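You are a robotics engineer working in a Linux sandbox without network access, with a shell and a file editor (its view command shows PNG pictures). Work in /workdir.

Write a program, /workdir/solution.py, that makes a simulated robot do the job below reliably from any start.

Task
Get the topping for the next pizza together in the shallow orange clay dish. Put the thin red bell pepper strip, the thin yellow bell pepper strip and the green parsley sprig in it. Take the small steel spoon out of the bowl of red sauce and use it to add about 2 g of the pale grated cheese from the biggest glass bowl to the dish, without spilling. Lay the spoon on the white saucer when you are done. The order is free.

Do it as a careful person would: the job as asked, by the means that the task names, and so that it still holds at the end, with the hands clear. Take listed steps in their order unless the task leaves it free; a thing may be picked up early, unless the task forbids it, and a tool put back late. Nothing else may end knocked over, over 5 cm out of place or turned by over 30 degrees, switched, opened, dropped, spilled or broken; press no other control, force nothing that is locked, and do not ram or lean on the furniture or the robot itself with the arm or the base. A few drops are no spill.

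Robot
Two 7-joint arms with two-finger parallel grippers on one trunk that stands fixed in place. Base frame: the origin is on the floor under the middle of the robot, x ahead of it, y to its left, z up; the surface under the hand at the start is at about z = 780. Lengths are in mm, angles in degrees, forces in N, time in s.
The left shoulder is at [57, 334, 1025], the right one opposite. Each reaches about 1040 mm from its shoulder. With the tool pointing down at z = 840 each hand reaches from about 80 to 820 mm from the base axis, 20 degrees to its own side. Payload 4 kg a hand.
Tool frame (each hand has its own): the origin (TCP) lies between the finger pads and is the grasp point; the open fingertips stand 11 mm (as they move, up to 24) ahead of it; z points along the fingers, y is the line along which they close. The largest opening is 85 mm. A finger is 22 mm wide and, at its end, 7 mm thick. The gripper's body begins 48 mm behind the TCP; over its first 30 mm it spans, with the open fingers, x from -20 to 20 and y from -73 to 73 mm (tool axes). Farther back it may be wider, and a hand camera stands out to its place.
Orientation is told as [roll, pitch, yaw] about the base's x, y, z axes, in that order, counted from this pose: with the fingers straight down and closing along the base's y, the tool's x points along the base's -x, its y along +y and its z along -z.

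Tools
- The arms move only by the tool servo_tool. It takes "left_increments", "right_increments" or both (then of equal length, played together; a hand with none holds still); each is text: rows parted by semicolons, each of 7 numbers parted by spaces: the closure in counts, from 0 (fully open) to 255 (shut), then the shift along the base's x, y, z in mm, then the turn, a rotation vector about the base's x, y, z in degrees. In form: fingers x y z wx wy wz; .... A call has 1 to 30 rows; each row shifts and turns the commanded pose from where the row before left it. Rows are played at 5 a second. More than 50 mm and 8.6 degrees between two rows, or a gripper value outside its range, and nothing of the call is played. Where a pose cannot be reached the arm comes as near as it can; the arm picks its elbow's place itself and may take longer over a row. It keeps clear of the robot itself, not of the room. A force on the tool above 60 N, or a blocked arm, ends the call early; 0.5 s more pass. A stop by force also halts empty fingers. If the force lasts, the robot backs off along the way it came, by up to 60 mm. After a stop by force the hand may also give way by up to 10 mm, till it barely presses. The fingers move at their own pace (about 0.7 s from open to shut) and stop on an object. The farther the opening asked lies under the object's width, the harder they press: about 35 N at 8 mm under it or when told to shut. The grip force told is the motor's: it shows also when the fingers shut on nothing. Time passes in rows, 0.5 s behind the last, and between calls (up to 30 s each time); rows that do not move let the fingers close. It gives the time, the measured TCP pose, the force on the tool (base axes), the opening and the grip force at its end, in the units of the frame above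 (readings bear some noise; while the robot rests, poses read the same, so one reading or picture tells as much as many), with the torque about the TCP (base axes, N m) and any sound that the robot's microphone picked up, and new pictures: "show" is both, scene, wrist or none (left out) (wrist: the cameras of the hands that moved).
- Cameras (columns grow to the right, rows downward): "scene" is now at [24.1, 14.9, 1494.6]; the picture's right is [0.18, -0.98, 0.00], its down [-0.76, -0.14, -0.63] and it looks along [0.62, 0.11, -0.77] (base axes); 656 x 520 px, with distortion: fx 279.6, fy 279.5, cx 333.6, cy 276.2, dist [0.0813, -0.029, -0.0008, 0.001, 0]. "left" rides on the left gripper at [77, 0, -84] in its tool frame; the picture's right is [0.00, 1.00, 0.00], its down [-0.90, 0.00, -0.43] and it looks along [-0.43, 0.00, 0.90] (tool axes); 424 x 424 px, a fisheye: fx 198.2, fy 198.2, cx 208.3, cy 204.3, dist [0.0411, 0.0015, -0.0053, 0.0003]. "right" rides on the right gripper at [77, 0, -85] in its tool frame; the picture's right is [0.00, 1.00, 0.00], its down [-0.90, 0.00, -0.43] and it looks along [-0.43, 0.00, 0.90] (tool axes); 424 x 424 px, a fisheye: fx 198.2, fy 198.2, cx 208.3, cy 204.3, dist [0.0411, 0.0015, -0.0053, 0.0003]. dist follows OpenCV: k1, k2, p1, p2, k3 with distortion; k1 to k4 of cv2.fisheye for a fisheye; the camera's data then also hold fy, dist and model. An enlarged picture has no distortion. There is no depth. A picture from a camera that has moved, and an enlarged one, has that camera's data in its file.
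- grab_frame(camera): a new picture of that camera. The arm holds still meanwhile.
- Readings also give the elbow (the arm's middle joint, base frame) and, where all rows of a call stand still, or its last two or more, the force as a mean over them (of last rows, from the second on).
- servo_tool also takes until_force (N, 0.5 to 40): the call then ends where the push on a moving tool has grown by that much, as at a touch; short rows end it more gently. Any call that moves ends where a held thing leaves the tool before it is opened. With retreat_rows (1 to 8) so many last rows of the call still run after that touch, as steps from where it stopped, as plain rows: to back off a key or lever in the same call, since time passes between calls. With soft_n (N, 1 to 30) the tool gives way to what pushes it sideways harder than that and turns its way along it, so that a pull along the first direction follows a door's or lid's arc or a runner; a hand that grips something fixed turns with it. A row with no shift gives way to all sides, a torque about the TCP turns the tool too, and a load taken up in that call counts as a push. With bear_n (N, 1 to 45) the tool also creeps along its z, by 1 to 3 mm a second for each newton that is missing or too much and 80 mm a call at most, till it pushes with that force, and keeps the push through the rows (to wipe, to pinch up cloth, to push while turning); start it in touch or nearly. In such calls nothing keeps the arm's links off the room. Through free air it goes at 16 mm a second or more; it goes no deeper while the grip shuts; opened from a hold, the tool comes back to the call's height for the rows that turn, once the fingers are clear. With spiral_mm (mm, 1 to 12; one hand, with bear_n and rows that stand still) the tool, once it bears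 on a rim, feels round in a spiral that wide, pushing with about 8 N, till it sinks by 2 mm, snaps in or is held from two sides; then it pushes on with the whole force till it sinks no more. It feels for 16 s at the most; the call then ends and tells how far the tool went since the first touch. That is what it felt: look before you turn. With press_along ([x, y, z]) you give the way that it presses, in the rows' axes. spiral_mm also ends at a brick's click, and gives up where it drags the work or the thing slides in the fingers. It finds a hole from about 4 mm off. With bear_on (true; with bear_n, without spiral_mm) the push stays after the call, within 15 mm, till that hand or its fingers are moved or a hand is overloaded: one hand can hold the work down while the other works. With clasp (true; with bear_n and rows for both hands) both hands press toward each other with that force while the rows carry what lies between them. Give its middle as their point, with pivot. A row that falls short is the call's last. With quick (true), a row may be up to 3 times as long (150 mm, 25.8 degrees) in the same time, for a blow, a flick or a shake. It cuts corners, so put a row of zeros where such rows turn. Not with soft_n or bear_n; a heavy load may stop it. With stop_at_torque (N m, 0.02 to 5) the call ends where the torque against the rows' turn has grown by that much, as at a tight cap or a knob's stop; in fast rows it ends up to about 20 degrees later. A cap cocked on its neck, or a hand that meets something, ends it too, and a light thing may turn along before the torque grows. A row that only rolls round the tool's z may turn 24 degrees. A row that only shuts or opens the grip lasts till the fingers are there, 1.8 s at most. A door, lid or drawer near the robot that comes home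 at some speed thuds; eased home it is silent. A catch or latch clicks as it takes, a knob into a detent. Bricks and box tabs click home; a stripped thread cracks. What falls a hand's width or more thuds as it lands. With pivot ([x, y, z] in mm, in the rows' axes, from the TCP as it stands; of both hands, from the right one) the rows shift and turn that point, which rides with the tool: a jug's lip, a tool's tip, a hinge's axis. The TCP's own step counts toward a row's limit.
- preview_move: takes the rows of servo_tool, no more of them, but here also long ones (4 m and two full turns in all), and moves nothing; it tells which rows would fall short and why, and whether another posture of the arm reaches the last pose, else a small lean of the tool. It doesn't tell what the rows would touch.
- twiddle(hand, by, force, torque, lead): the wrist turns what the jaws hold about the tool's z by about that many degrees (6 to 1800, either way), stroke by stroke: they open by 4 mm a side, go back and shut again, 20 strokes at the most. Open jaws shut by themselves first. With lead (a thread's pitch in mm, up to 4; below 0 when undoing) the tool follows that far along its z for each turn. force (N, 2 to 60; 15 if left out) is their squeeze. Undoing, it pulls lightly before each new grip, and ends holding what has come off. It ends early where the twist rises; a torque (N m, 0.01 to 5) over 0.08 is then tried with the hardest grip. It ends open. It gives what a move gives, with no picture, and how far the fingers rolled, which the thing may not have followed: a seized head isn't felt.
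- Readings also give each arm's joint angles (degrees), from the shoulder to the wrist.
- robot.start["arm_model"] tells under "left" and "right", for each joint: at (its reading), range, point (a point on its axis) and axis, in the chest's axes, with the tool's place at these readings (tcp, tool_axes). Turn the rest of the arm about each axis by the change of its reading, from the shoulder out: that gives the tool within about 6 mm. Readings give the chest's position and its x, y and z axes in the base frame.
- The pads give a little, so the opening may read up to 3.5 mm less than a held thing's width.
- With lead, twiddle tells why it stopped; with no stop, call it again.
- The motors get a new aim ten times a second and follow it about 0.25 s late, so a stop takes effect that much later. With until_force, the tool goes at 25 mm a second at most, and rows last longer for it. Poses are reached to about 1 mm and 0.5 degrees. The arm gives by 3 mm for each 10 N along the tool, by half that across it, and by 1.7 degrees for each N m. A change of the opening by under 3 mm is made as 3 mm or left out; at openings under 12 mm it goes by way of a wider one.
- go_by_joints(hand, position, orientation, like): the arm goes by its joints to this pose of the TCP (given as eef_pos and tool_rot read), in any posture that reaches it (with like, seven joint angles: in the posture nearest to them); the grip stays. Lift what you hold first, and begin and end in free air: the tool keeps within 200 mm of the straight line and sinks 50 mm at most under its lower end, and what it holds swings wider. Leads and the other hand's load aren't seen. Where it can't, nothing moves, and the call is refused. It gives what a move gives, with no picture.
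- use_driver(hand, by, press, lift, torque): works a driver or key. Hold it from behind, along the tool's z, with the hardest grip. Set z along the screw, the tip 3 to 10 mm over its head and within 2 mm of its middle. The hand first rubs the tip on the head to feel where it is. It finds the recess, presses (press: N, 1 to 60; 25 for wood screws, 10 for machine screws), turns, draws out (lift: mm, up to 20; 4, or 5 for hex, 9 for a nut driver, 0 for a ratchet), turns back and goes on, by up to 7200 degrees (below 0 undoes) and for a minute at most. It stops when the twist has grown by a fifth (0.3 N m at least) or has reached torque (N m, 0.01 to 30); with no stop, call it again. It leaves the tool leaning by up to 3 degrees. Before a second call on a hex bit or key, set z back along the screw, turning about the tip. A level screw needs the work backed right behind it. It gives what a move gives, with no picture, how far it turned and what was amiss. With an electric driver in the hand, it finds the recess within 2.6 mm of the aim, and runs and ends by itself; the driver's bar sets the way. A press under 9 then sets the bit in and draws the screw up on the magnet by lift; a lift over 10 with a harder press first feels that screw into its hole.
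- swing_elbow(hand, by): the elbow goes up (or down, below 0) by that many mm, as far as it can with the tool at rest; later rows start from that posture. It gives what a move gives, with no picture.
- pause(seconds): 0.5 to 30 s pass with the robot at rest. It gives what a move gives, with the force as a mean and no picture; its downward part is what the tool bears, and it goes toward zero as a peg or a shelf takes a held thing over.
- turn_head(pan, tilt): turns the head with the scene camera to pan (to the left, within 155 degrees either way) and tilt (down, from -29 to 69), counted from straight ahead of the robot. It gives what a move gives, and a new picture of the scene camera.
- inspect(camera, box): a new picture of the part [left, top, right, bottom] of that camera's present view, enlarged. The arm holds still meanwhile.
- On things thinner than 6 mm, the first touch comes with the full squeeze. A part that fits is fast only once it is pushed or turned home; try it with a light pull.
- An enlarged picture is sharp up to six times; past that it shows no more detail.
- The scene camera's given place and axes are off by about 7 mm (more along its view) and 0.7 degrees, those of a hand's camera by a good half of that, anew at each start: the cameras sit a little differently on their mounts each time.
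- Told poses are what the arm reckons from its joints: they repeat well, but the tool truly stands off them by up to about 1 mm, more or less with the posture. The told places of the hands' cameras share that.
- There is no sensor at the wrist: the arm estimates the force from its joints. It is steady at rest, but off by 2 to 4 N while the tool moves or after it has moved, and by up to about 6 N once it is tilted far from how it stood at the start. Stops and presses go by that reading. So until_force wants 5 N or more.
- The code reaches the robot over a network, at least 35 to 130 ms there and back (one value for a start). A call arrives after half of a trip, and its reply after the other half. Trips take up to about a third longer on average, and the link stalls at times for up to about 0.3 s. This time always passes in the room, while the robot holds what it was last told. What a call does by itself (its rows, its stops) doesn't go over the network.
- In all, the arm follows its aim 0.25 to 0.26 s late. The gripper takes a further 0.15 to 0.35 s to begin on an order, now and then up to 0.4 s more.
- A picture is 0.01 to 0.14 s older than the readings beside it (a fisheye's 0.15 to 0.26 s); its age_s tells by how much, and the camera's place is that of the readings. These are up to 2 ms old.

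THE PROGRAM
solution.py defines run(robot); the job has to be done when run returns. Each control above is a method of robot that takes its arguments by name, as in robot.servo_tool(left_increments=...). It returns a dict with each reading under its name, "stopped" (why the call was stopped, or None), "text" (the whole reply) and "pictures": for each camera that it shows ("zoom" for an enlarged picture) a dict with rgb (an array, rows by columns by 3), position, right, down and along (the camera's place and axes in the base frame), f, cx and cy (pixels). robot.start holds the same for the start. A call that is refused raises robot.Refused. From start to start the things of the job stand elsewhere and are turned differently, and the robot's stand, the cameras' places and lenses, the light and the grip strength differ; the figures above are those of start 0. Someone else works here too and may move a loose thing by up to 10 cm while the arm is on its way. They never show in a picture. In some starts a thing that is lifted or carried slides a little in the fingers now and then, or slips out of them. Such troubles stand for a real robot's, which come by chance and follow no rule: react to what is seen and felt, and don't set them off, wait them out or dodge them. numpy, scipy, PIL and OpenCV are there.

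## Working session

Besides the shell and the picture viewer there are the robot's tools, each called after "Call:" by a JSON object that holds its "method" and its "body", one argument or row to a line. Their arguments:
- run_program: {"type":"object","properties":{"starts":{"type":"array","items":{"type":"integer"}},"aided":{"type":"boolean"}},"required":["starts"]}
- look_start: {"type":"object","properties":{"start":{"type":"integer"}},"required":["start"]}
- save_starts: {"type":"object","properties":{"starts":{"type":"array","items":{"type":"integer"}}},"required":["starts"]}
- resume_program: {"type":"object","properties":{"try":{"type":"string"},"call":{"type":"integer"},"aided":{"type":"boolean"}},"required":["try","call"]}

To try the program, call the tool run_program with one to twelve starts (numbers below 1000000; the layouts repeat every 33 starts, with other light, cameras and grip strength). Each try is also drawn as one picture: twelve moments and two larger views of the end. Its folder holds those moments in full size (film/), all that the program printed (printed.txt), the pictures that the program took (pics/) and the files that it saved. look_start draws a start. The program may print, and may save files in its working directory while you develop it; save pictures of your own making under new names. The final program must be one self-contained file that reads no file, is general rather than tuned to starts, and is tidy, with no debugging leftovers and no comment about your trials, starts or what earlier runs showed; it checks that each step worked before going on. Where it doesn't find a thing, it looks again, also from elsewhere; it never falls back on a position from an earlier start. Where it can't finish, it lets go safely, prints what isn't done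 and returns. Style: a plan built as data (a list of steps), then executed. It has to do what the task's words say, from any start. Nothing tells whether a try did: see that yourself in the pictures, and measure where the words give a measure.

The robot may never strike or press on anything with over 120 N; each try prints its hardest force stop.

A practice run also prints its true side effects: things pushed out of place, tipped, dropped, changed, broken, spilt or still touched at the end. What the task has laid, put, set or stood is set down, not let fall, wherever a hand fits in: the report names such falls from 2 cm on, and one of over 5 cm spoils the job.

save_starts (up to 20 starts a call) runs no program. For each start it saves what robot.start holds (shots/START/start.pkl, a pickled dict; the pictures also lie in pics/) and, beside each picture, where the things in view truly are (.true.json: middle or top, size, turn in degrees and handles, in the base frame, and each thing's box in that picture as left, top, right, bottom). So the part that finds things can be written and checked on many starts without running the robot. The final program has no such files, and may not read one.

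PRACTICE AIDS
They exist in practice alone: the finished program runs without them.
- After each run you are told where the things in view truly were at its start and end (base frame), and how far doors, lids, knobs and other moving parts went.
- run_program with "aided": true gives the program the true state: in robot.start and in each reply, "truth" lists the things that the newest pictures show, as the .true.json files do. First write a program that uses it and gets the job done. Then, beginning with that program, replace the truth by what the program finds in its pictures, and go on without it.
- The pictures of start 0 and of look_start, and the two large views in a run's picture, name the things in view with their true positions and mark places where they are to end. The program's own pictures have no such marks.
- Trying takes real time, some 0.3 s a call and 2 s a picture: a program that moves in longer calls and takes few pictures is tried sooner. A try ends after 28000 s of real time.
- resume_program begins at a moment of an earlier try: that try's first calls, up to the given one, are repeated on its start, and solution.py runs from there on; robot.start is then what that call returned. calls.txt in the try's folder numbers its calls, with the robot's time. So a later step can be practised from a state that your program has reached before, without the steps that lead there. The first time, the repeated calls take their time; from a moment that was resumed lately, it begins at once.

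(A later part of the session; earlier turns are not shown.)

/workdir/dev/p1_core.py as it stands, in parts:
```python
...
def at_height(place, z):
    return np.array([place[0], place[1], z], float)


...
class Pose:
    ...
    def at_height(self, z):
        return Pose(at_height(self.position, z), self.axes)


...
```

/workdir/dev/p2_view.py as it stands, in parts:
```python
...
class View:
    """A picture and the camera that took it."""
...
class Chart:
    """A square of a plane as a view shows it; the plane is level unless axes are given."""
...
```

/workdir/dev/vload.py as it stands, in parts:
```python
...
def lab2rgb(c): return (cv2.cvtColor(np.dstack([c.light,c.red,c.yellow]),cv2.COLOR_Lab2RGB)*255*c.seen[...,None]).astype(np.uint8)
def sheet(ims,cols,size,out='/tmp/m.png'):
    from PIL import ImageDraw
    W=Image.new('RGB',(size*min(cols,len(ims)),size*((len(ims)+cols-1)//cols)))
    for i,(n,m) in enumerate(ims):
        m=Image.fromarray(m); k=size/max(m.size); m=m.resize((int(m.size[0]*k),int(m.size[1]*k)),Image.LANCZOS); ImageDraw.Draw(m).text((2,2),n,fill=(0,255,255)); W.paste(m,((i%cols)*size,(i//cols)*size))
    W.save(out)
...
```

```bash
cd /workdir && cat dev/p3_job.py
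```

```text
# ---------------------------------------------------------------- the workplace

TABLE = 780.0
FINGERTIP = np.array([0.0, 0.0, 24.2])


def distance(first, second):
    return np.linalg.norm((np.asarray(first) - second)[..., :2], axis=-1)


class Workplace:
    """The arms, the cameras and the vessels on the table."""

    def __init__(self, robot):
        self.link = Link(robot)
        self.arms = self.left, self.right = Arm(self.link, "left"), Arm(self.link, "right")
        self.vessels = self.dish, self.saucer, self.cheese, self.sauce = make_vessels()
        self.camera_shifts = {camera: np.zeros(3) for camera in ("scene", "left", "right")}
        self.overview = None

    def _take(self, control, arm, **arguments):
        camera = arm.side if arm else "scene"
        picture, = self.link.call(control, camera=camera, **arguments)["pictures"].values()
        shift = self.camera_shifts[camera]
        return View(picture, arm.pose.axes @ shift if arm else shift)

    def view(self, arm=None):
        """A new picture from this arm's camera, or else from the head's."""
        return self._take("grab_frame", arm)

    def closeup(self, point, radius, arm=None):
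        view = self.view(arm) if arm else self.overview
        size = np.array(view.picture["rgb"].shape[1::-1])
        half = view.picture["f"] * radius / np.linalg.norm(point - view.camera.position) * size / size[1]
        box = np.clip(view.project(point) + np.outer([-1, 1], half), 0, size)
        return self._take("inspect", arm, box=box.astype(int).ravel().tolist())

    def park(self, arm):
        """Draws the hand back and takes it out of the head's sight of the table."""
        pose = arm.pose
        rest = Pose(np.array([420.0, 520.0 * arm.sign, 1050.0]), pose.axes if arm.holds else tool_axes(-120 * arm.sign))
        if pose.position[2] < 950:
            clear = pose.shifted(45 * (UP if arm.holds else -pose.axes[:, 2]))
            for waypoint in (clear, clear.shifted(0.1 * (arm.shoulder - clear.position)).at_height(960)):
                with suppress(Setback):
                    arm.move(waypoint)
            if arm.pose.position[2] < 900:
                raise Setback(f"the {arm.side} hand does not come up")
        if np.linalg.norm(pose.position - rest.position) > 10:
            with suppress(Setback):
                arm.move(rest)
        if not arm.holds:
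            arm.settle_at(rest)

    def park_both(self):
        for arm in self.arms:
            self.park(arm)

    def sweep(self):
        """Views of the table from the free hands, each with the point that it looks down on."""
        for arm in self.arms:
            for x, y in ((400, 380), (580, 380), (580, 120), (400, 120)):
                if not arm.holds:
                    arm.set_opening(85)
                    arm.move(arm.pose.at_height(990), Pose(np.array([x, y * arm.sign, 990.0]), tool_axes(-90 * arm.sign)))
                    view = self.view(arm)
                    yield view, at_height(view.camera.position, TABLE)
            self.park(arm)

    def survey(self):
        """Finds all vessels; those that the head misses are sought with the hands' cameras."""
        self.park_both()
        self.link.call("turn_head", pan=0, tilt=55)
        self.overview = self.view()
        missing = [vessel for vessel in self.vessels if not vessel.spot(self.overview, np.array([560, 0]), 620)]
        if missing:
            for view, middle in self.sweep():
                missing = [vessel for vessel in missing if not vessel.spot(view, middle, 200)]
        if missing:
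            raise Setback(f"the {missing[0].name} is not to be seen")

    def look_at(self, vessel, arm=None):
        """Finds a vessel near its last place; tells by how far that was off."""
        last = vessel.place
        if not (vessel.spot(self.view(arm), last, 130) or arm and vessel.spot(self.view(), last, 130)):
            raise Setback(f"the {vessel.name} is not where it was")
        return distance(vessel.place, last)

    def approach(self, vessel, go, arm=None):
        """Goes to a vessel and looks at it from there; goes anew if it stands elsewhere by then."""
        for _ in range(4):
            go()
            if self.look_at(vessel, arm) < 15:
                return
        raise Setback(f"the {vessel.name} does not keep its place")

    def pointing_at(self, arm, point):
        """A pose with the fingertips at a point, as upright as the arm's reach allows."""
        azimuth = bearing(point - arm.shoulder)
        for lean in (0, 8, 16, 24, 32):
            pose = Pose.placing(FINGERTIP, point + 11 * math.sin(math.radians(lean)) * UP, tool_axes(azimuth, lean))
            if arm.room([pose.at_height(950), pose]) > 12:
                break
        return pose

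    def calibrate(self, arm):
        """Learns where the hand's camera sits, and by the dish how far the head's is off."""
        def hover():
            above = self.pointing_at(arm, at_height(self.dish.place, 900))
            arm.move(above.shifted(20 * UP), above)

        arm.set_opening(15)
        self.approach(self.dish, hover, arm)
        azimuth = bearing(self.dish.place - arm.shoulder)
        arm.move(self.pointing_at(arm, at_height(self.dish.place, 860) + 45 * heading(azimuth)))
        self.camera_shifts[arm.side] = np.zeros(3)
        shift = find_camera_shift(self.closeup(arm.pose.to_base(FINGERTIP_EDGE), 26, arm), arm.pose, arm.width)
        if shift is None:
            raise Setback("the fingertips do not show against the dish")
        self.camera_shifts[arm.side] = shift
        self.approach(self.dish, hover, arm)
        by_hand = self.dish.place
        self.park(arm)
        if self.look_at(self.dish) > 45:
            raise Setback("the cameras disagree about the dish")
        self.camera_shifts["scene"] += by_hand - self.dish.place
        self.survey()

    def look_into(self, vessel):
        """An enlarged picture of a vessel from the head."""
        self.look_at(vessel)
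        return self.closeup(vessel.bottom, 100)


# ---------------------------------------------------------------- spoon and cheese

SHRED_GRAMS = 0.128
SHREDS_SLACK = 2
POUR_THROW = 15.0

HANDLE_GRIP = np.array([7.0, 0.0, 24.2])
HANDLE_OVERLAP = 18.0

# Paths of the spoon's bowl: distance past a vessel's middle, height over its floor, pitch and roll.
OVER_CHEESE = [(0, 102, 0, 0)]
PEER_AT_CHEESE = [(-45, 67, 35, 35)]
DIP = [(-1, 40, 45, 0), (-1, 25, 45, 0)]
DIG = [(-1, 14, 45, 0), (5, 3, 42, 0), (13, 0, 35, 0)]
SCOOP = [(21, 1, 28, 0), (22, 10, 24, 0), (18, 21, 20, 0)]
RAISE = [(0, 29, 14, 0), (0, 45, 7, 0)]
SHAKE_OFF = [(5, 45, 7, 3), (-5, 45, 7, -3), (5, 45, 7, 3), (-5, 45, 7, -3), (0, 52, 6, 0)]
TIP_BACK = [(0, 50, 8, 0), (0, 25, 25, 30), (0, 22, 30, 80), (0, 50, 30, 60)]
OVER_DISH = [(0, 112, 0, 0)]
POUR = [(0, 63, 15, 10), (0, 43, 20, 20), (0, 33, 22, 30), (0, 27, 22, 45), (0, 27, 18, 80)]
LEAVE_DISH = [(0, 55, 25, 60), (0, 115, 10, 10)]
PEER_AT_SAUCER = [(-50, 106, 30, 45)]
LOWER = [(18, 56, 14, 45), (18, 19, 14, 45)]
LAY = [(18, 8, 14, 45)]


class Spoon:
    """Takes the spoon, doses the cheese with it and lays it down."""

    def __init__(self, work, arm):
        self.work, self.arm = work, arm
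        self.loaded = False
        self.scoops = self.pours = 0
        self.extra_depth = self.seen_slide = 0.0

    @property
    def slide(self):
        """How far the spoon has slid out of the fingers: as last seen, or as felt by its thinning handle."""
        return min(16, max(self.seen_slide, (2.75 - self.arm.width) * 12))

    @property
    def bowl(self):
        return SPOON_BOWL + self.slide * SPOON_IN_HAND[:, 0]

    def _poses(self, origin, azimuth, path):
        return [Pose.placing(self.bowl, origin + ahead * heading(azimuth) + height * UP,
                             spoon_axes(azimuth, pitch - 1, roll) @ SPOON_IN_HAND.T)
                for ahead, height, pitch, roll in path]

    def _follow(self, origin, azimuth, path, **pace):
        if not self.arm.holds:
            raise Setback("the spoon is not in the hand")
        self.arm.move(*self._poses(origin, azimuth, path), pivot=self.bowl, **pace)

    def _easiest_azimuth(self, origin, path):
        return max(range(-65, -14, 10), key=lambda azimuth: self.arm.room(self._poses(origin, azimuth, path)))

    def _close(self):
        self.arm.grip(0)
        self.seen_slide = 0.0
        if not (self.arm.holds and self.arm.width < 4):
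            self.arm.grip(15)
            raise Setback("the fingers did not close on the flat of the handle")

    def take(self):
        work, arm = self.work, self.arm
        if arm.holds:
            return
        view = work.look_into(work.sauce)
        middle = at_height(work.sauce.place, HANDLE_END_HEIGHT)
        guesses = [Sighting(middle - HANDLE_END_RADIUS * heading(azimuth), azimuth, 0) for azimuth in range(-180, 180, 6)]
        handle = find_handle(view, guesses, 12)
        arm.set_opening(15)
        for gap in (110, 45, 25):
            if handle.fit < 0.6:
                raise Setback("the spoon's handle is not to be seen")
            grasp = Pose.placing(HANDLE_GRIP, handle.place + HANDLE_OVERLAP * spoon_axes(handle.azimuth, HANDLE_PITCH)[:, 0],
                                 spoon_axes(handle.azimuth, HANDLE_PITCH, 45) @ SPOON_IN_HAND.T)
            before = grasp.shifted(-gap * grasp.axes[:, 2])
            if gap == 110:
                arm.move(before.at_height(960), before)
            else:
                arm.move(before, step=15)
            if gap > 25:
                guesses = [Sighting(handle.place, handle.azimuth + turn, 0) for turn in range(-8, 9, 2)]
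                handle = find_handle(work.closeup(handle.place, 20 + gap * 0.65, arm), guesses, 20)
        if arm.feel(grasp, step=5, force=8):
            raise Setback("the fingers met something before the handle")
        self._close()
        self.loaded = False
        arm.move(grasp.shifted(30 * UP), grasp.shifted(70 * UP), step=7)
        if not arm.holds:
            raise Setback("the spoon did not come along")

    def _renew_grip(self):
        """While the spoon's bowl rests in the cheese, takes the handle farther down again."""
        advance = (self.slide + 1) * self.arm.pose.axes @ SPOON_IN_HAND[:, 0]
        self.arm.grip(12)
        self.arm.move(self.arm.pose.shifted(advance), step=4)
        self._close()

    def _scoop(self, azimuth, wanted):
        """Takes up about so many shreds; tells how many it got."""
        work, cheese = self.work, self.work.cheese
        shown_at = self.arm.pose.to_base(self.bowl)
        empty = work.closeup(shown_at, 90)
        work.approach(cheese, lambda: self._follow(cheese.bottom, azimuth, PEER_AT_CHEESE), self.arm)
        self.seen_slide = measure_slide(work.closeup(self.arm.pose.to_base(self.bowl), 45, self.arm), self.arm.pose) or 0.0
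        depth = np.clip(0.8 * wanted - 2.5 + self.extra_depth, -3, 7)
        spot = cheese.bottom - depth * UP + (0, 10, -10)[self.scoops % 3] * heading(azimuth + 90)
        self.scoops += 1
        self._follow(spot, azimuth, DIP)
        self.loaded = True
        self._follow(spot, azimuth, DIG, step=6, turn=3)
        if self.slide > 4:
            self._renew_grip()
        self._follow(spot, azimuth, SCOOP, step=6, turn=3)
        self._follow(cheese.bottom, azimuth, RAISE, step=6, turn=3)
        self._follow(cheese.bottom, azimuth, SHAKE_OFF, step=12)
        self._follow(cheese.bottom, azimuth, OVER_CHEESE, step=12, turn=3)
        if distance(cheese.place, shown_at) > 20:
            return None
        self._follow(shown_at, azimuth, [(0, 0, 0, 0)], step=6)
        load = gauge_load(empty, work.closeup(shown_at, 90), shown_at)
        self.extra_depth += np.clip(0.35 * (wanted - load), -2, 1.5)
        return load

    def _pour(self):
        """Tips the load out low over the dish, each time at another spot."""
        dish = self.work.dish
        azimuth = self._easiest_azimuth(dish.bottom, OVER_DISH + POUR)
        aside = 22 * heading(137 * self.pours) - POUR_THROW * heading(azimuth - 55)
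        self.work.approach(dish, lambda: self._follow(dish.bottom + aside, azimuth, OVER_DISH, step=15, turn=3))
        self._follow(dish.bottom + aside, azimuth, POUR, step=10, turn=5)
        self.loaded = False
        self.pours += 1
        self._follow(dish.bottom + aside, azimuth, LEAVE_DISH)

    def _tip_back(self):
        if self.loaded:
            surface = self.work.cheese.bottom
            self._follow(surface, self._easiest_azimuth(surface, OVER_CHEESE + TIP_BACK), OVER_CHEESE + TIP_BACK, step=15, turn=6)
            self.loaded = False

    def add_cheese(self, grams):
        work, cheese = self.work, self.work.cheese
        self.take()
        for _ in range(14):
            self._tip_back()
            azimuth = self._easiest_azimuth(cheese.bottom, OVER_CHEESE + DIG + RAISE)
            self._follow(cheese.bottom, azimuth, OVER_CHEESE)
            missing = round(grams / SHRED_GRAMS) - count_shreds(work.look_into(work.dish), work.dish)
            if missing <= SHREDS_SLACK:
                return
            load = self._scoop(azimuth, min(missing, 8))
            if load and load <= missing + SHREDS_SLACK:
                self._pour()
        raise Setback("the right amount of cheese did not come together")

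    def set_down(self):
        """Lowers the spoon at the saucer's place and lets it go."""
        arm, floor = self.arm, self.work.saucer.bottom
        if not arm.holds:
            return
        azimuth = self._easiest_azimuth(floor, PEER_AT_SAUCER + LAY)
        self._follow(floor, azimuth, PEER_AT_SAUCER + LOWER, step=20)
        arm.feel(*self._poses(floor, azimuth, LAY))
        arm.grip(14)
        arm.move(arm.pose.shifted(-30 * arm.pose.axes[:, 2]), step=6)
        self.work.park(arm)

    def lay_on_saucer(self):
        work, saucer = self.work, self.work.saucer
        if self.arm.holds or not shows_spoon(work.look_into(saucer), saucer):
            self.take()
            self._tip_back()
            azimuth = self._easiest_azimuth(saucer.bottom, PEER_AT_SAUCER + LAY)
            work.approach(saucer, lambda: self._follow(saucer.bottom, azimuth, PEER_AT_SAUCER), self.arm)
            self.set_down()
            if not shows_spoon(work.look_into(saucer), saucer):
                raise Setback("the spoon does not show on the saucer")


# ---------------------------------------------------------------- pepper strips and parsley

CARRY_HEIGHT = 823.0
STRIP_GRIP = 3.5
# A tender thing is gripped this far under its breadth: more would dent it, and with much less
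# the jaws drive on to the opening asked with their full force.
TENDER_SQUEEZE = 4.9
# As they close, the fingertips swing down by this share of their opening.
TIP_SWING = 0.04
# Outline of one finger: half its breadth, its thickness beyond the pad's face, and the height over its tip.
FINGER_OUTLINE = ((11, 7, 0), (11, 10, 13), (11, 13, 26), (14, 20, 38), (18, 36, 53), (18, 50, 70))
LINE_OF_SIGHT = (35, 0, -28)


class Gatherer:
    """Brings one small thing from the table to the dish."""

    def __init__(self, work, morsel, spot_bearing):
        self.work, self.morsel = work, morsel
        self.aside = 24 * heading(spot_bearing)
        self.lifted = False

    def _candidates(self):
        """What may be the thing: first as the head sees it, then from the hands."""
        work = self.work
        tiles = [np.array([520, y, TABLE]) for y in (330, 0, -330)]
        seen = [sighting for tile in tiles for sighting in self.morsel.find(work.closeup(tile, 225), tile, 230)]
        yield from self._likely(seen)[:3]
        for view, middle in work.sweep():
            yield from self._likely(self.morsel.find(view, middle, 180))[:1]

    def _likely(self, sightings):
        """The good ones among the sightings, the best first; sauce and spoon don't count."""
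        return sorted((sighting for sighting in sightings if sighting.fit > 0.4
                       and min(distance(sighting.place, [self.work.sauce.place, self.work.saucer.place])) > 60),
                      key=lambda sighting: -sighting.fit)

    def _clearance(self, grasp):
        """The least gap between a vessel and the fingers or the camera's sight of the thing."""
        points = grasp.to_base([LINE_OF_SIGHT] + [
            FINGERTIP + (x, side * (self.morsel.opening / 2 + thickness), -height)
            for breadth, thickness, height in FINGER_OUTLINE for side in (1, -1) for x in (-breadth, 0, breadth)])
        return min(np.maximum(distance(points, vessel.place) - vessel.radius, points[:, 2] - vessel.rim).min()
                   for vessel in self.work.vessels)

    def _best_grasp(self, sighting, arms):
        """The arm and pose with most room that close across a strip, or along a bunch, which then won't tip."""
        def merit(option):
            arm, grasp, twist = option
            return (min(arm.room([grasp.at_height(900), grasp]), 25) + 3 * min(self._clearance(grasp), 8)
                    - 0.3 * abs(twist) - np.linalg.norm(turn_between(arm.pose.axes, grasp.axes)) / 60)

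        slender = self.morsel.length > 2 * self.morsel.width
        azimuth, twists = (sighting.azimuth, range(-30, 31, 15)) if slender else (sighting.azimuth + 90, range(-80, 81, 20))
        return max(((arm, Pose.placing(FINGERTIP, sighting.place, tool_axes(azimuth + twist + flip)), twist)
                    for arm in arms for twist in twists for flip in (0, 180)), key=merit)[:2]

    def _hover(self, sighting):
        """Comes down over a candidate, looking again on the way; gives the arm and its grasp, or None."""
        arm, grasp = self._best_grasp(sighting, self.work.arms)
        for other in self.work.arms:
            if other is not arm:
                self.work.park(other)
        arm.set_opening(self.morsel.opening)
        close = False
        for _ in range(5):
            if close:
                arm.move(grasp.at_height(875), grasp.at_height(845))
            else:
                arm.move(arm.pose.at_height(max(arm.pose.position[2], 900)), grasp.at_height(900), grasp.at_height(875))
            seen = self._likely(self.morsel.find(self.work.view(arm), sighting.place, 130))
            if not seen:
                break
            moved, sighting = distance(seen[0].place, sighting.place), seen[0]
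            if close and moved < 8:
                return arm, Pose.placing(FINGERTIP, sighting.place, grasp.axes)
            close = moved < 25 and not close
            grasp = self._best_grasp(sighting, [arm])[1]
        self.work.park(arm)
        return None

    def _breadth(self, arm):
        """How broad the thing is between the open fingers."""
        tips = at_height(arm.pose.position, TABLE)
        seen = self._likely(self.morsel.find(self.work.closeup(tips, 26, arm), tips, 9))
        if not seen:
            raise Setback("it does not lie between the fingers")
        return seen[0].breadth(arm.pose.axes[:, 1])

    def _pick_up(self, arm, grasp):
        arm.move(grasp.at_height(840))
        if arm.feel(grasp.shifted(9 * UP), step=5, force=8):
            raise Setback("the fingers met something above the table")
        arm.feel(grasp.shifted(-6 * UP))
        arm.adjust(arm.pose.shifted(TIP_SWING * self.morsel.opening * UP))
        arm.grip(self._breadth(arm) - TENDER_SQUEEZE if self.morsel.tender else STRIP_GRIP)
        if not arm.holds:
            arm.grip(self.morsel.opening)
            raise Setback("the fingers closed on nothing")

    def _way(self, arm, start, goal):
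        """A low way with one bend that keeps over the table and off the bowls and the saucer."""
        low, high = sorted((start[0], goal[0]))
        bends = np.mgrid[min(low, 400):high + 1:10, -460:461:10, CARRY_HEIGHT:CARRY_HEIGHT + 1].reshape(3, -1).T
        bends = bends[distance(bends, arm.shoulder) < max(700, *distance([start, goal], arm.shoulder))]
        shares = np.linspace(0, 1, 40)[:, None, None]
        ways = np.concatenate([end + shares * (bends - end) for end in (start, goal)])
        gaps = np.min([distance(ways, vessel.place) - vessel.radius
                       for vessel in self.work.vessels if vessel is not self.work.dish], axis=(0, 1))
        best = np.argmin(distance(bends, start) + distance(bends, goal) + 30 * np.maximum(0, 40 - gaps))
        height = CARRY_HEIGHT if gaps[best] > 22 else self.work.cheese.rim + 12
        return [at_height(point, height) for point in (start, bends[best], goal)]

    def _carry(self, arm):
        start, *onward = self._way(arm, arm.pose.to_base(FINGERTIP), self.work.dish.place + self.aside)
        arm.move(Pose.placing(FINGERTIP, start, arm.pose.axes), step=10)
        if not arm.holds:
            raise Setback("it did not come along")
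        arm.move(*(self.work.pointing_at(arm, point) for point in onward), step=25, pivot=FINGERTIP)

    def _set_down(self, arm, pose):
        arm.feel(pose, step=4)
        arm.grip(self.morsel.opening - 4)
        arm.move(arm.pose.at_height(880), step=15)

    def _shows_in_dish(self):
        dish = self.work.dish
        view = self.work.look_into(dish)
        return (any(sighting.fit > 0.35 and distance(sighting.place, dish.place) < dish.radius - 15
                    for sighting in self.morsel.find(view, dish.bottom, dish.radius))
                or self.morsel.mirrors_clay and shows_dark_strip(view, dish))

    def gather(self):
        work, dish = self.work, self.work.dish
        work.survey()
        if self.lifted and self._shows_in_dish():
            return
        arm, grasp = next(filter(None, map(self._hover, self._candidates())), (None, None))
        if arm is None:
            raise Setback("it is not to be seen")
        if distance(grasp.position, dish.place) < dish.radius - 15:
            work.park(arm)
            return
        self._pick_up(arm, grasp)
        self.lifted = True
        try:
            work.approach(dish, lambda: self._carry(arm), arm)
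            pose = work.pointing_at(arm, dish.bottom + self.aside + 8 * UP)
            arm.move(pose.shifted(20 * UP), step=15)
        except Setback:
            if arm.holds:
                self._set_down(arm, arm.pose.at_height(grasp.position[2] + 3))
            raise
        self._set_down(arm, pose)
        work.park(arm)
        if not self._shows_in_dish():
            raise Setback("it does not show in the dish")


# ---------------------------------------------------------------- the plan

@dataclass
class Step:
    """An action checks its own outcome and raises a Setback if that is amiss."""
    task: str
    action: callable
    tries: int = 4
    vital: bool = False
    give_up: callable = None


def make_plan(work, spoon):
    gatherers = [Gatherer(work, morsel, 120 * index) for index, morsel in enumerate(make_morsels())]
    return [
        Step("find the vessels", work.survey, vital=True),
        Step("calibrate the right hand's camera", lambda: work.calibrate(work.right), vital=True),
        Step("calibrate the left hand's camera", lambda: work.calibrate(work.left), vital=True),
        Step("take the spoon out of the sauce", spoon.take),
        Step("add about 2 g of cheese to the dish", lambda: spoon.add_cheese(grams=2)),
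        Step("lay the spoon on the saucer", spoon.lay_on_saucer, give_up=spoon.set_down),
        *(Step(f"put the {gatherer.morsel.name} in the dish", gatherer.gather, tries=7) for gatherer in gatherers),
    ]


def carry_out(step, work):
    """Tries a step, after each setback from a fresh look at the table; tells whether it is done."""
    for attempt in range(step.tries):
        try:
            if attempt:
                work.survey()
            step.action()
            return True
        except Setback as setback:
            print(f"Setback in '{step.task}': {setback}")
    with suppress(Setback):
        if step.give_up:
            step.give_up()
        work.park_both()
    return False


def run(robot):
    work = Workplace(robot)
    spoon = Spoon(work, work.left)
    undone, stuck = [], False
    for step in make_plan(work, spoon):
        if stuck or not carry_out(step, work):
            undone.append(step.task)
            stuck = stuck or step.vital
    print("Not done: " + "; ".join(undone) if undone else "The topping is in the dish and the spoon on the saucer.")
```

```bash
cd /workdir && cat dev/x_log.py dev/vload.py cv.py lg.sh ed.py build.sh; ls runs | tail -40
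```

```text
# ---- development logging
import pickle, traceback
_T={}; _D=[]; _W=[None]; _LOG=[]
def _t(): return _W[0].link.readings.get('time_s')
def log(*a): _LOG.append(f'{_t():6.1f} '+' '.join(str(x) for x in a))
def _r(v): return np.round(v,1).tolist()
_TN={'clay dish':'clay dish','saucer':'saucer','cheese bowl':'grated cheese bowl','sauce bowl':'pizza sauce bowl','red pepper strip':'bell pepper strip23','yellow pepper strip':'bell pepper strip32','parsley sprig':'parsley sprig',"spoon's bowl":'small spoon'}
def _err(name,p):
    t=_T.get(_TN[name]); return _r((np.array(p)-t['centre'])[:2]) if t else None
def _upd(r):
    for t in r.get('truth') or []:
        if 'centre' in t and 'size' in t:
            n=t['name']+(str(int(t['size'][0])) if 'strip' in t['name'] else '')
            if n in _T and n!='small spoon' and distance(t['centre'],np.array(_T[n]['centre']))>3 and abs(t['centre'][2]-_T[n]['centre'][2])<2 and t['centre'][2]<812: log('MOVED',n,_T[n]['centre'],t['centre'])
            _T[n]=t
def _wrap(owner,name,after):
    f=getattr(owner,name) if not isinstance(owner,dict) else owner[name]
    def g(*a,**k):
        r=f(*a,**k); after(r,*a,**k); return r
    owner.__setitem__(name,g) if isinstance(owner,dict) else setattr(owner,name,g)
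def _keep(tag,view,**k): _D.append(dict(tag=tag,pic=view.picture,shift=view.camera.position-view.picture['position'],truth=dict(_T),t=_t(),**k))
_wrap(Link,'call',lambda r,*a,**k:(_upd(r), a[1]=='go_by_joints' and log('JOINTS',k['hand'],np.round(r[k['hand']+'_joint angles']),np.round(k['like'])), r.get('stopped') and log('stopped:',r['stopped'][:170])))
def _cam(v): return 'hand' if v.camera.position[2]<1300 else 'head'
_wrap(Vessel,'find',lambda r,s,v,m,reach:log('V',s.name,_cam(v),round(r[1],2),'err',_err(s.name,r[0]),'at',_r(r[0][:2])))
def _h(r,v,g,reach):
    t=_T.get('small spoon'); e=t and _r((r.place-np.array(t['centre'])-spoon_axes(t['yaw']-180,t['tilt'])@[-47.5,0,5])@spoon_axes(r.azimuth,0))
    log('H',_cam(v),round(r.fit,2),r.azimuth,'err',e,'at',_r(r.place)); _keep('handle',v,found=r.place)
_wrap(globals(),'find_handle',_h)
_wrap(globals(),'count_shreds',lambda r,v,d:(log('COUNT',r),_keep('count',v,n=r,place=d.place)))
_wrap(globals(),'shows_spoon',lambda r,v,d:(log('SPOON SHOWS',r),_keep('saucer',v,place=d.place)))
def _ms(r,v,P):
    t=_T.get('small spoon'); log('SLIDE',r,'w',_W[0].left.width,'true',t and _r((P.to_tool(t['centre'])-[24,-5,49.7])@SPOON_IN_HAND))
_wrap(globals(),'measure_slide',_ms)
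_wrap(globals(),'shows_dark_strip',lambda r,*a:log('DARK',r))
_wrap(globals(),'gauge_load',lambda r,e,l,b:(log('LOAD',r),_keep('empty',e,bowl=b),_keep('load',l,n=r,bowl=b)))
_wrap(globals(),'find_camera_shift',lambda r,*a:log('CAM',None if r is None else _r(r)))
_wrap(Morsel,'find',lambda r,s,v,m,reach:(log('M',s.name,_cam(v),[(round(x.fit,2),_r(x.place[:2]),round(x.azimuth),_err(s.name,x.place)) for x in r[:2] if x.fit>.15]),_keep('morsel',v,name=s.name,middle=m,reach=reach) if reach<200 else None))
def _g(r,a,w): log('grip',a.side,round(float(w),1),'->',a.width,a._reading('grip_force'),'z',a.pose.position[2])
_wrap(Arm,'grip',_g)
_sc=Spoon._scoop
def _scoop(s,az,wanted):
    log('SCOOP az',az,'wanted',wanted,'depth',round(float(np.clip(0.8*wanted-2.5+s.extra_depth,-3,7)),1))
    return _sc(s,az,wanted)
Spoon._scoop=_scoop
_wrap(Gatherer,'_best_grasp',lambda r,s,si,arms:log('G',r[0].side,'az',round(bearing(r[1].axes[:,0])),'room',round(r[0].room([r[1]])),'clear',round(s._clearance(r[1]))))
_wrap(Gatherer,'_way',lambda r,*a:log('WAY',[np.round(p).astype(int).tolist() for p in r]))
def _b(r,s,arm):
    t=_T.get('parsley sprig'); log('BREADTH',round(float(r),1),t and (round((bearing(arm.pose.axes[:,1])-t['yaw'])%180),t['tilt']),'F',arm._reading('contact_force'))
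_wrap(Gatherer,'_breadth',_b)
_co=carry_out
def carry_out(step,work):
    _W[0]=work; _upd(work.link.readings); log('==',step.task); return _co(step,work)
_Sb=Setback.__init__
def _sb(s,*a): _Sb(s,*a); log('SETBACK',*a)
Setback.__init__=_sb
_run=run
def run(robot):
    try: _run(robot)
    except Exception: print(traceback.format_exc()[-900:])
    finally:
        open('log.txt','w').write('\n'.join(_LOG)+'\n'); pickle.dump(_D,open('data.pkl','wb'))
        print('time',_t(),'counts',[d['n'] for d in _D if d['tag']=='count'],'loads',[d['n'] for d in _D if d['tag']=='load'])
import pickle,glob,json,re
from PIL import Image
for f in ('p1_core','p2_view','p2_find','p2_spoon'): exec(open(f'/workdir/dev/{f}.py').read())
def datasets(pat='0[2-9]*'):
    for f in sorted(glob.glob(f'/workdir/runs/{pat}/data.pkl')): yield f.split('/')[-2],pickle.load(open(f,'rb'))
def shots(rx,pat='0[2-9]*'):
    for r,D in datasets(pat):
        for i,d in enumerate(D):
            if re.fullmatch(rx,d['tag']): yield f'{r[1:3]}_{r[9:]}#{i}',d
def lab2rgb(c): return (cv2.cvtColor(np.dstack([c.light,c.red,c.yellow]),cv2.COLOR_Lab2RGB)*255*c.seen[...,None]).astype(np.uint8)
def sheet(ims,cols,size,out='/tmp/m.png'):
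    from PIL import ImageDraw
    W=Image.new('RGB',(size*min(cols,len(ims)),size*((len(ims)+cols-1)//cols)))
    for i,(n,m) in enumerate(ims):
        m=Image.fromarray(m); k=size/max(m.size); m=m.resize((int(m.size[0]*k),int(m.size[1]*k)),Image.LANCZOS); ImageDraw.Draw(m).text((2,2),n,fill=(0,255,255)); W.paste(m,((i%cols)*size,(i//cols)*size))
    W.save(out)
def plain(png):
    j=json.load(open(png[:-4]+'.json')); j['rgb']=np.array(Image.open(png).convert('RGB')); return j
def layout(s):
    """truth of a layout from the saved starts and the runs"""
    T={}
    for c in ['scene','left','right']:
        for t in json.load(open(f'/workdir/shots/{s%33}/pics/000_{c}.true.json'))['things']:
            if 'centre' in t and 'size' in t: T[t['name']+(str(int(t['size'][0])) if 'strip' in t['name'] else '')]=t
    for r,D in datasets():
        if int(r.split('start')[1])%33==s%33:
            for k,t in D[0]['truth'].items(): T.setdefault(k,t)
    return T

def calib(D):
    E={}
    for d in D:
        if d['tag']=='fingers': E[d['side']]=find_camera_shift(View(d['pic']),Pose(*d['pose']),d['width'])
    return E
def cview(d,E): return View(d['pic'],d['pose'][1]@E[d['side']]) if d['side'] else View(d['pic'])
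NAMES=['clay dish','saucer','grated cheese bowl','pizza sauce bowl']
MN=['bell pepper strip23','bell pepper strip32','parsley sprig']

def plain_before(r,d):
    """the plain picture of the same camera taken nearest to a zoom"""
    side=d['side'] or 'scene'; best=None
    for f in sorted(glob.glob(f'/workdir/runs/{r}/pics/*_{side}.json')):
        j=json.load(open(f)); e=np.linalg.norm(np.array(j['position'])-d['pic']['position'])
        if e<1 and (best is None or True): best=(best or [])+[f]
    return [dict(d,pic=plain(f[:-5]+'.png')) for f in best or []]
"""cv.py tagregex reach cols size rundirs... : charts of logged pictures"""
import sys
exec(open('/workdir/dev/vload.py').read())
rx,reach,cols,size=sys.argv[1],float(sys.argv[2]),int(sys.argv[3]),int(sys.argv[4]); ims=[]
for r in sys.argv[5:]:
    D=pickle.load(open(r+'/data.pkl','rb'))
    last=max([i for i,d in enumerate(D) if d['tag']=='count'] or [0])
    for i,d in enumerate(D):
        tag=d['tag']+d.get('name','')+('last' if i==last else '')
        if re.fullmatch(rx,tag):
            m=at_height(d['place'],787) if 'place' in d else d.get('bowl',d.get('middle',d.get('found')))
            c=Chart(View(d['pic'],d['shift']),m,reach,reach/200)
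            ims.append((f"{r.split('/')[-1]} t{d['t']:.0f} {d.get('n','')}",np.ascontiguousarray(lab2rgb(c)[::-1,::-1])))
sheet(ims,cols,size); print(len(ims))
#!/bin/bash
# lg.sh run from to : log lines without routine head lines
awk -v a=${2:-0} -v b=${3:-9999} '$1>=a && $1<=b' runs/$1/log.txt | grep -v -E ' V .* head 0\.[6-9]|\[\]$' | sed 's/np.float32//g' | cut -c1-${4:-170}
class Ed:
    def __init__(s,p): s.p='/workdir/dev/'+p; s.s=open(s.p).read()
    def __call__(s,a,b):
        assert s.s.count(a)==1,(s.s.count(a),a); s.s=s.s.replace(a,b); open(s.p,'w').write(s.s)
#!/bin/bash
# build.sh [extra files in dev/]
cd /workdir/dev && cat p1_core.py p2_view.py p2_find.py p2_spoon.py p3_job.py "$@" > ../solution.py && python -m py_compile ../solution.py && wc -l ../solution.py
027_start17
027_start4
027_start42
027_start5
027_start7
027_start8
028_start12
029_start12
030_start12
031_start12
032_start12
033_start12
034_start12
035_start12
036_start12
037_start12
038_start12
039_start12
040_start12
041_start12
042_start12
042_start13
042_start14
042_start15
042_start16
042_start18
042_start19
042_start4
043_start33
043_start34
043_start35
043_start36
043_start37
043_start38
043_start39
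043_start40
043_start41
043_start43
043_start44
043_start45
```

```bash
cd /workdir && for s in 33 43 45; do echo "=== $s"; ls runs/043_start$s; cat runs/043_start$s/printed.txt | tail -12; done; ls runs/043_start43/film; ./lg.sh 043_start43 170 400 150 | head -90
```

```text
=== 33
calls.txt
data.pkl
film
film.png
log.txt
pics
printed.txt
solution.py
Setback in 'put the yellow pepper strip in the dish': the right arm was stopped in row 11 (right hand): the held thing left the tool; the commanded pose is now the measured one
Setback in 'put the yellow pepper strip in the dish': it is not to be seen
Setback in 'put the yellow pepper strip in the dish': it is not to be seen
Setback in 'put the yellow pepper strip in the dish': it is not to be seen
Setback in 'put the yellow pepper strip in the dish': it is not to be seen
Setback in 'put the yellow pepper strip in the dish': it is not to be seen
Setback in 'put the yellow pepper strip in the dish': it is not to be seen
Not done: put the yellow pepper strip in the dish
time 835.6 counts [0, 5, 10, 17] loads [5, 4, 5]
=== 43
calls.txt
data.pkl
film
film.png
log.txt
pics
printed.txt
solution.py
The topping is in the dish and the spoon on the saucer.
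time 295.3 counts [0, 6, 13, 19] loads [5, 10, 3]
=== 45
calls.txt
data.pkl
film
film.png
log.txt
pics
printed.txt
solution.py
Setback in 'put the red pepper strip in the dish': the left arm was stopped in row 14 (left hand): the held thing left the tool; the commanded pose is now the measured one
The topping is in the dish and the spoon on the saucer.
time 278.8 counts [0, 4, 10, 15] loads [4, 5, 5]
00_0s.png
01_25s.png
02_43s.png
03_61s.png
04_94s.png
05_126s.png
06_149s.png
07_184s.png
08_220s.png
09_258s.png
10_273s.png
11_296s.png
 171.1 grip left 14.0 -> 14.1 0.1 z 824.0
 182.4 JOINTS left [-59.  19. -42.  88.  13.  78. 135.] [-60.  19. -43.  88.  13.  78. 135.]
 182.4 SPOON SHOWS True
 182.4 == put the red pepper strip in the dish
 183.8 M red pepper strip head [((0.46), [322.0, 506.2], 51, None)]
 183.8 M red pepper strip head [(0.99, [587.0, -44.0], 158, None)]
 183.8 G right az 158 room 53 clear 12
 189.5 M red pepper strip hand [(0.99, [586.7, -43.2], 157, None)]
 189.5 G right az 157 room 53 clear 12
 190.7 M red pepper strip hand [(0.99, [586.5, -43.2], 157, None)]
 196.1 stopped: stopped in row 10 (right hand): the force on the tool changed by as much as was asked; the commanded pose now lies on the row's line, 
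 199.1 grip right 3.5 -> 6.1 7.5 z 805.4
 199.1 WAY [[586, -43, 823], [620, -100, 823], [654, -158, 823]]
 205.9 V clay dish hand 0.59 err None at [631.0, -159.0]
 210.7 grip right 16.0 -> 16.0 0.0 z 817.2
 218.2 DARK True
 218.2 == put the yellow pepper strip in the dish
 219.7 M yellow pepper strip head [(1.0, [663.4, 145.8], -138, None)]
 219.7 M yellow pepper strip head [(1.0, [663.2, 145.8], -137, None)]
 219.7 M yellow pepper strip head [((0.57), [732.3, -514.1], 120, None)]
 219.7 G left az -138 room 49 clear 81
 225.1 M yellow pepper strip hand [(0.92, [663.5, 145.0], -137, None)]
 225.1 G left az -137 room 49 clear 80
 227.2 M yellow pepper strip hand [(0.93, [662.8, 144.4], -137, None)]
 232.9 stopped: stopped in row 10 (left hand): the force on the tool changed by as much as was asked; the commanded pose now lies on the row's line, a
 237.6 grip left 3.5 -> 6.1 4.2 z 805.1
 237.6 WAY [[662, 144, 823], [630, -60, 823], [618, -137, 823]]
 243.7 V clay dish hand 0.69 err None at [631.0, -159.0]
 248.6 grip left 16.0 -> 16.0 0.0 z 818.2
 257.6 M yellow pepper strip head [(0.97, [623.0, -130.5], 136, None)]
 257.6 == put the parsley sprig in the dish
 259.0 M parsley sprig head [(0.97, [450.8, -321.2], 153, None)]
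 259.0 G right az 63 room 30 clear 32
 263.9 M parsley sprig hand [(0.89, [451.3, -319.3], 119, None)]
 263.9 G right az 29 room 30 clear 50
 266.0 M parsley sprig hand [(0.89, [450.2, -320.6], 96, None)]
 271.6 stopped: stopped in row 11 (right hand): the force on the tool changed by as much as was asked; the commanded pose now lies on the row's line, 
 274.0 M parsley sprig hand [(0.94, [449.9, -320.7], 92, None)]
 274.0 BREADTH 17.9 None F [-0.6, 1.5, -0.2]
 276.6 grip right 13.0 -> 17.9 9.0 z 805.5
 276.6 WAY [[450, -320, 823], [510, -270, 823], [618, -179, 823]]
 280.9 V clay dish hand 0.81 err None at [630.0, -159.0]
 286.1 grip right 28.0 -> 27.5 0.0 z 818.0
 295.3 JOINTS right [-59.  19. -42.  89.  13.  78. 135.] [-60.  19. -43.  88.  13.  78. 135.]
 295.3 M parsley sprig head [(0.94, [615.8, -166.1], 147, None)]
```

```bash
cd /workdir && python cv.py "count.*|morsel.*" 100 4 380 runs/043_start43; python - <<'E'
exec(open('/workdir/dev/vload.py').read())
ims=[]
for r in ('043_start43','043_start33','043_start45','043_start34'):
    D=pickle.load(open(f'/workdir/runs/{r}/data.pkl','rb'))
    last=[d for d in D if d['tag']=='count'][-1]
    sel=[last]+[d for d in D if d['tag']=='morsel' and d['reach']<100][:3]
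    for d in sel:
        m=at_height(d['place'],787) if 'place' in d else d['middle']
        c=Chart(View(d['pic'],d['shift']),m,90,0.45)
        ims.append((f"{r} t{d['t']:.0f} {d.get('name','')}",np.ascontiguousarray(lab2rgb(c)[::-1,::-1])))
sheet(ims,4,380)
E
```

```text
14
```

View /tmp/m.png

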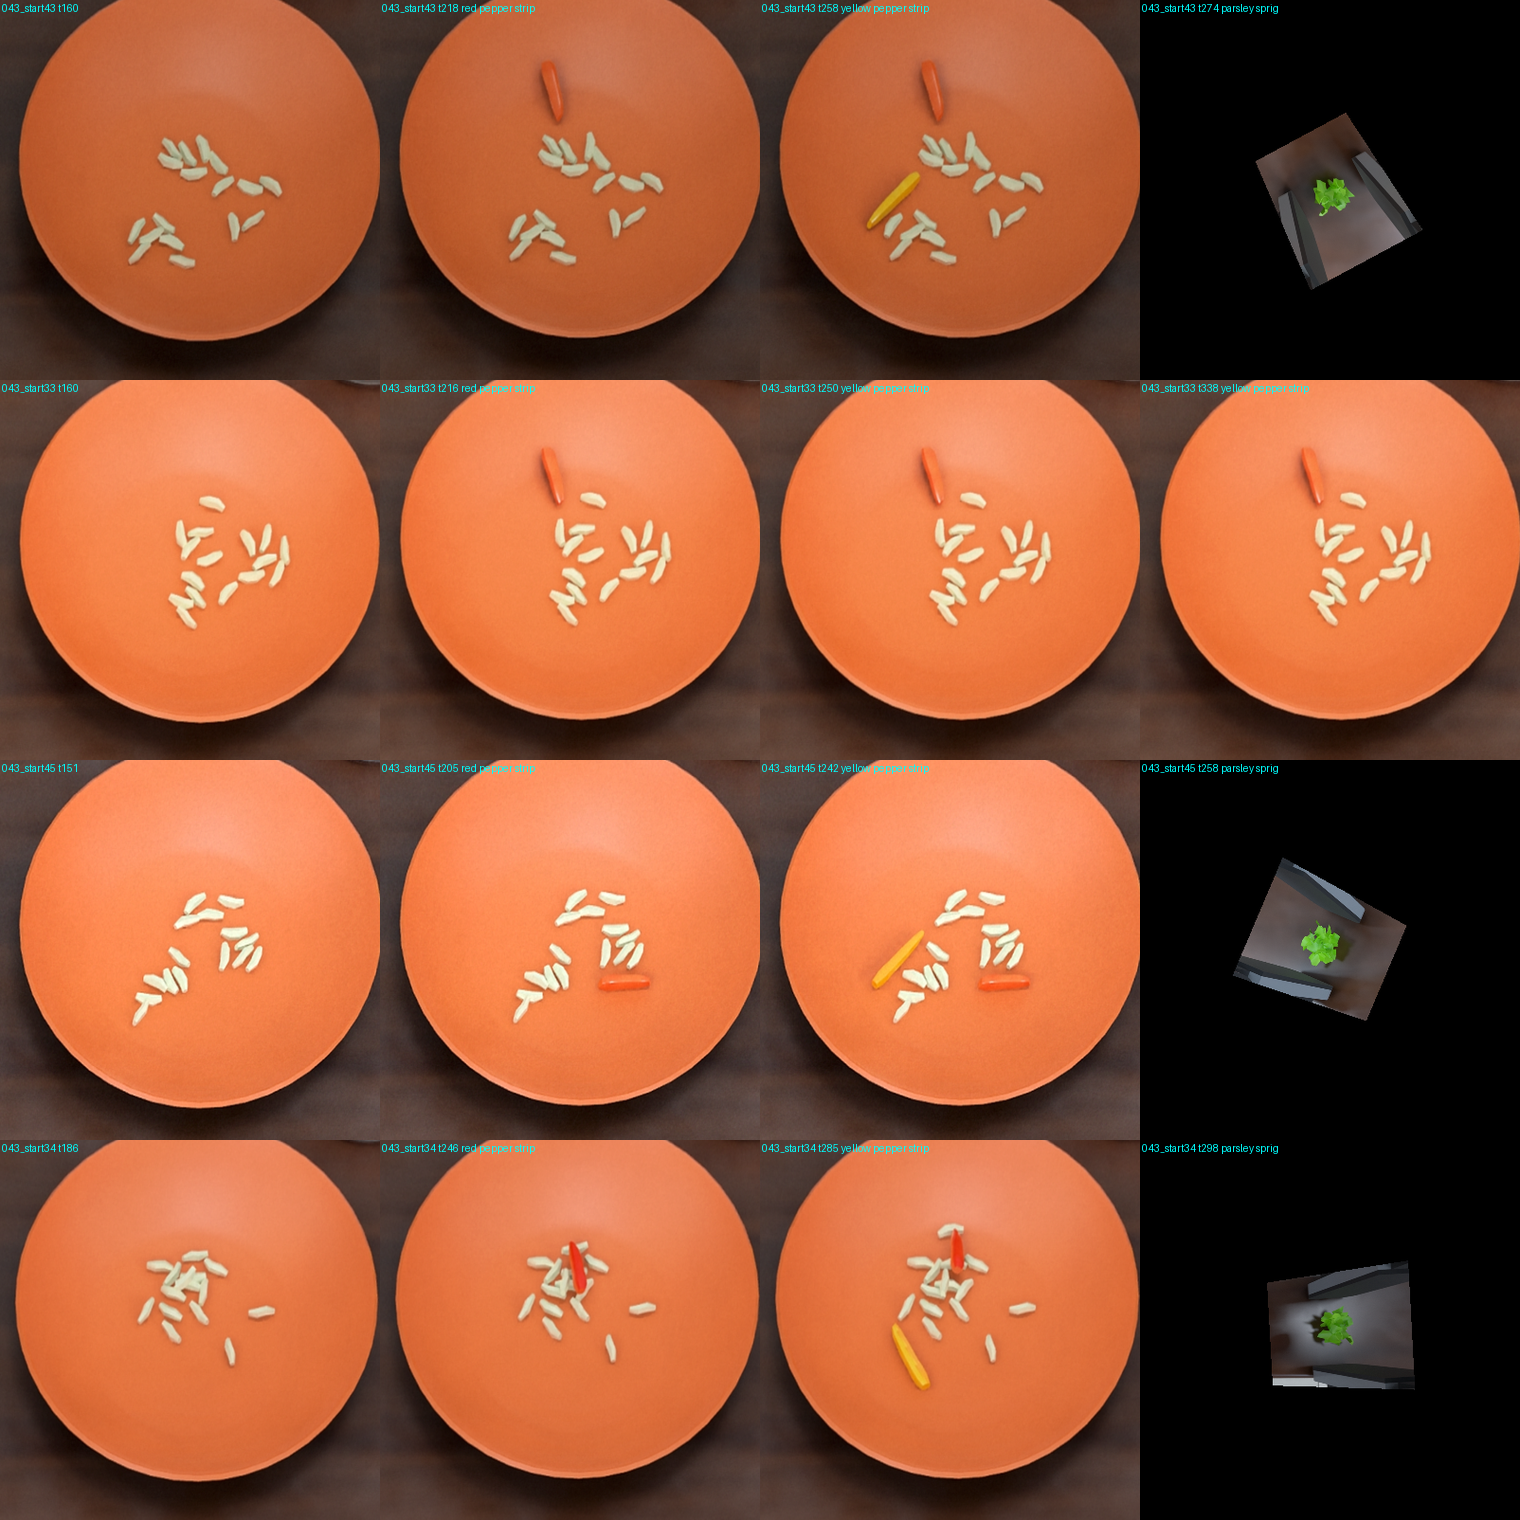

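```bash
cd /workdir && python - <<'E'
exec(open('/workdir/dev/vload.py').read())
ims=[]
for r in ('043_start43',):
    D=pickle.load(open(f'/workdir/runs/{r}/data.pkl','rb'))
    sel=[d for d in D if d['tag']=='morsel' and 80<d['reach']<100]
    for d in sel:
        m=sel[0]['middle']
        c=Chart(View(d['pic'],d['shift']),m,70,0.28)
        ims.append((f"{r} t{d['t']:.0f} {d.get('name','')}",np.ascontiguousarray(lab2rgb(c)[::-1,::-1])))
sheet(ims,3,500)
E
grep -n -i "servo\|feel" runs/043_start43/calls.txt | tail -5 | cut -c1-200; sed -n '1,3p' runs/043_start43/calls.txt | cut -c1-200
```

```text
206:206 286.1 s servo_tool
207:207 287.7 s servo_tool
208:208 288.7 s servo_tool
209:209 289.9 s servo_tool
210:210 293.5 s servo_tool
1 3.8 s servo_tool
2 6.1 s go_by_joints
3 8.7 s servo_tool
```

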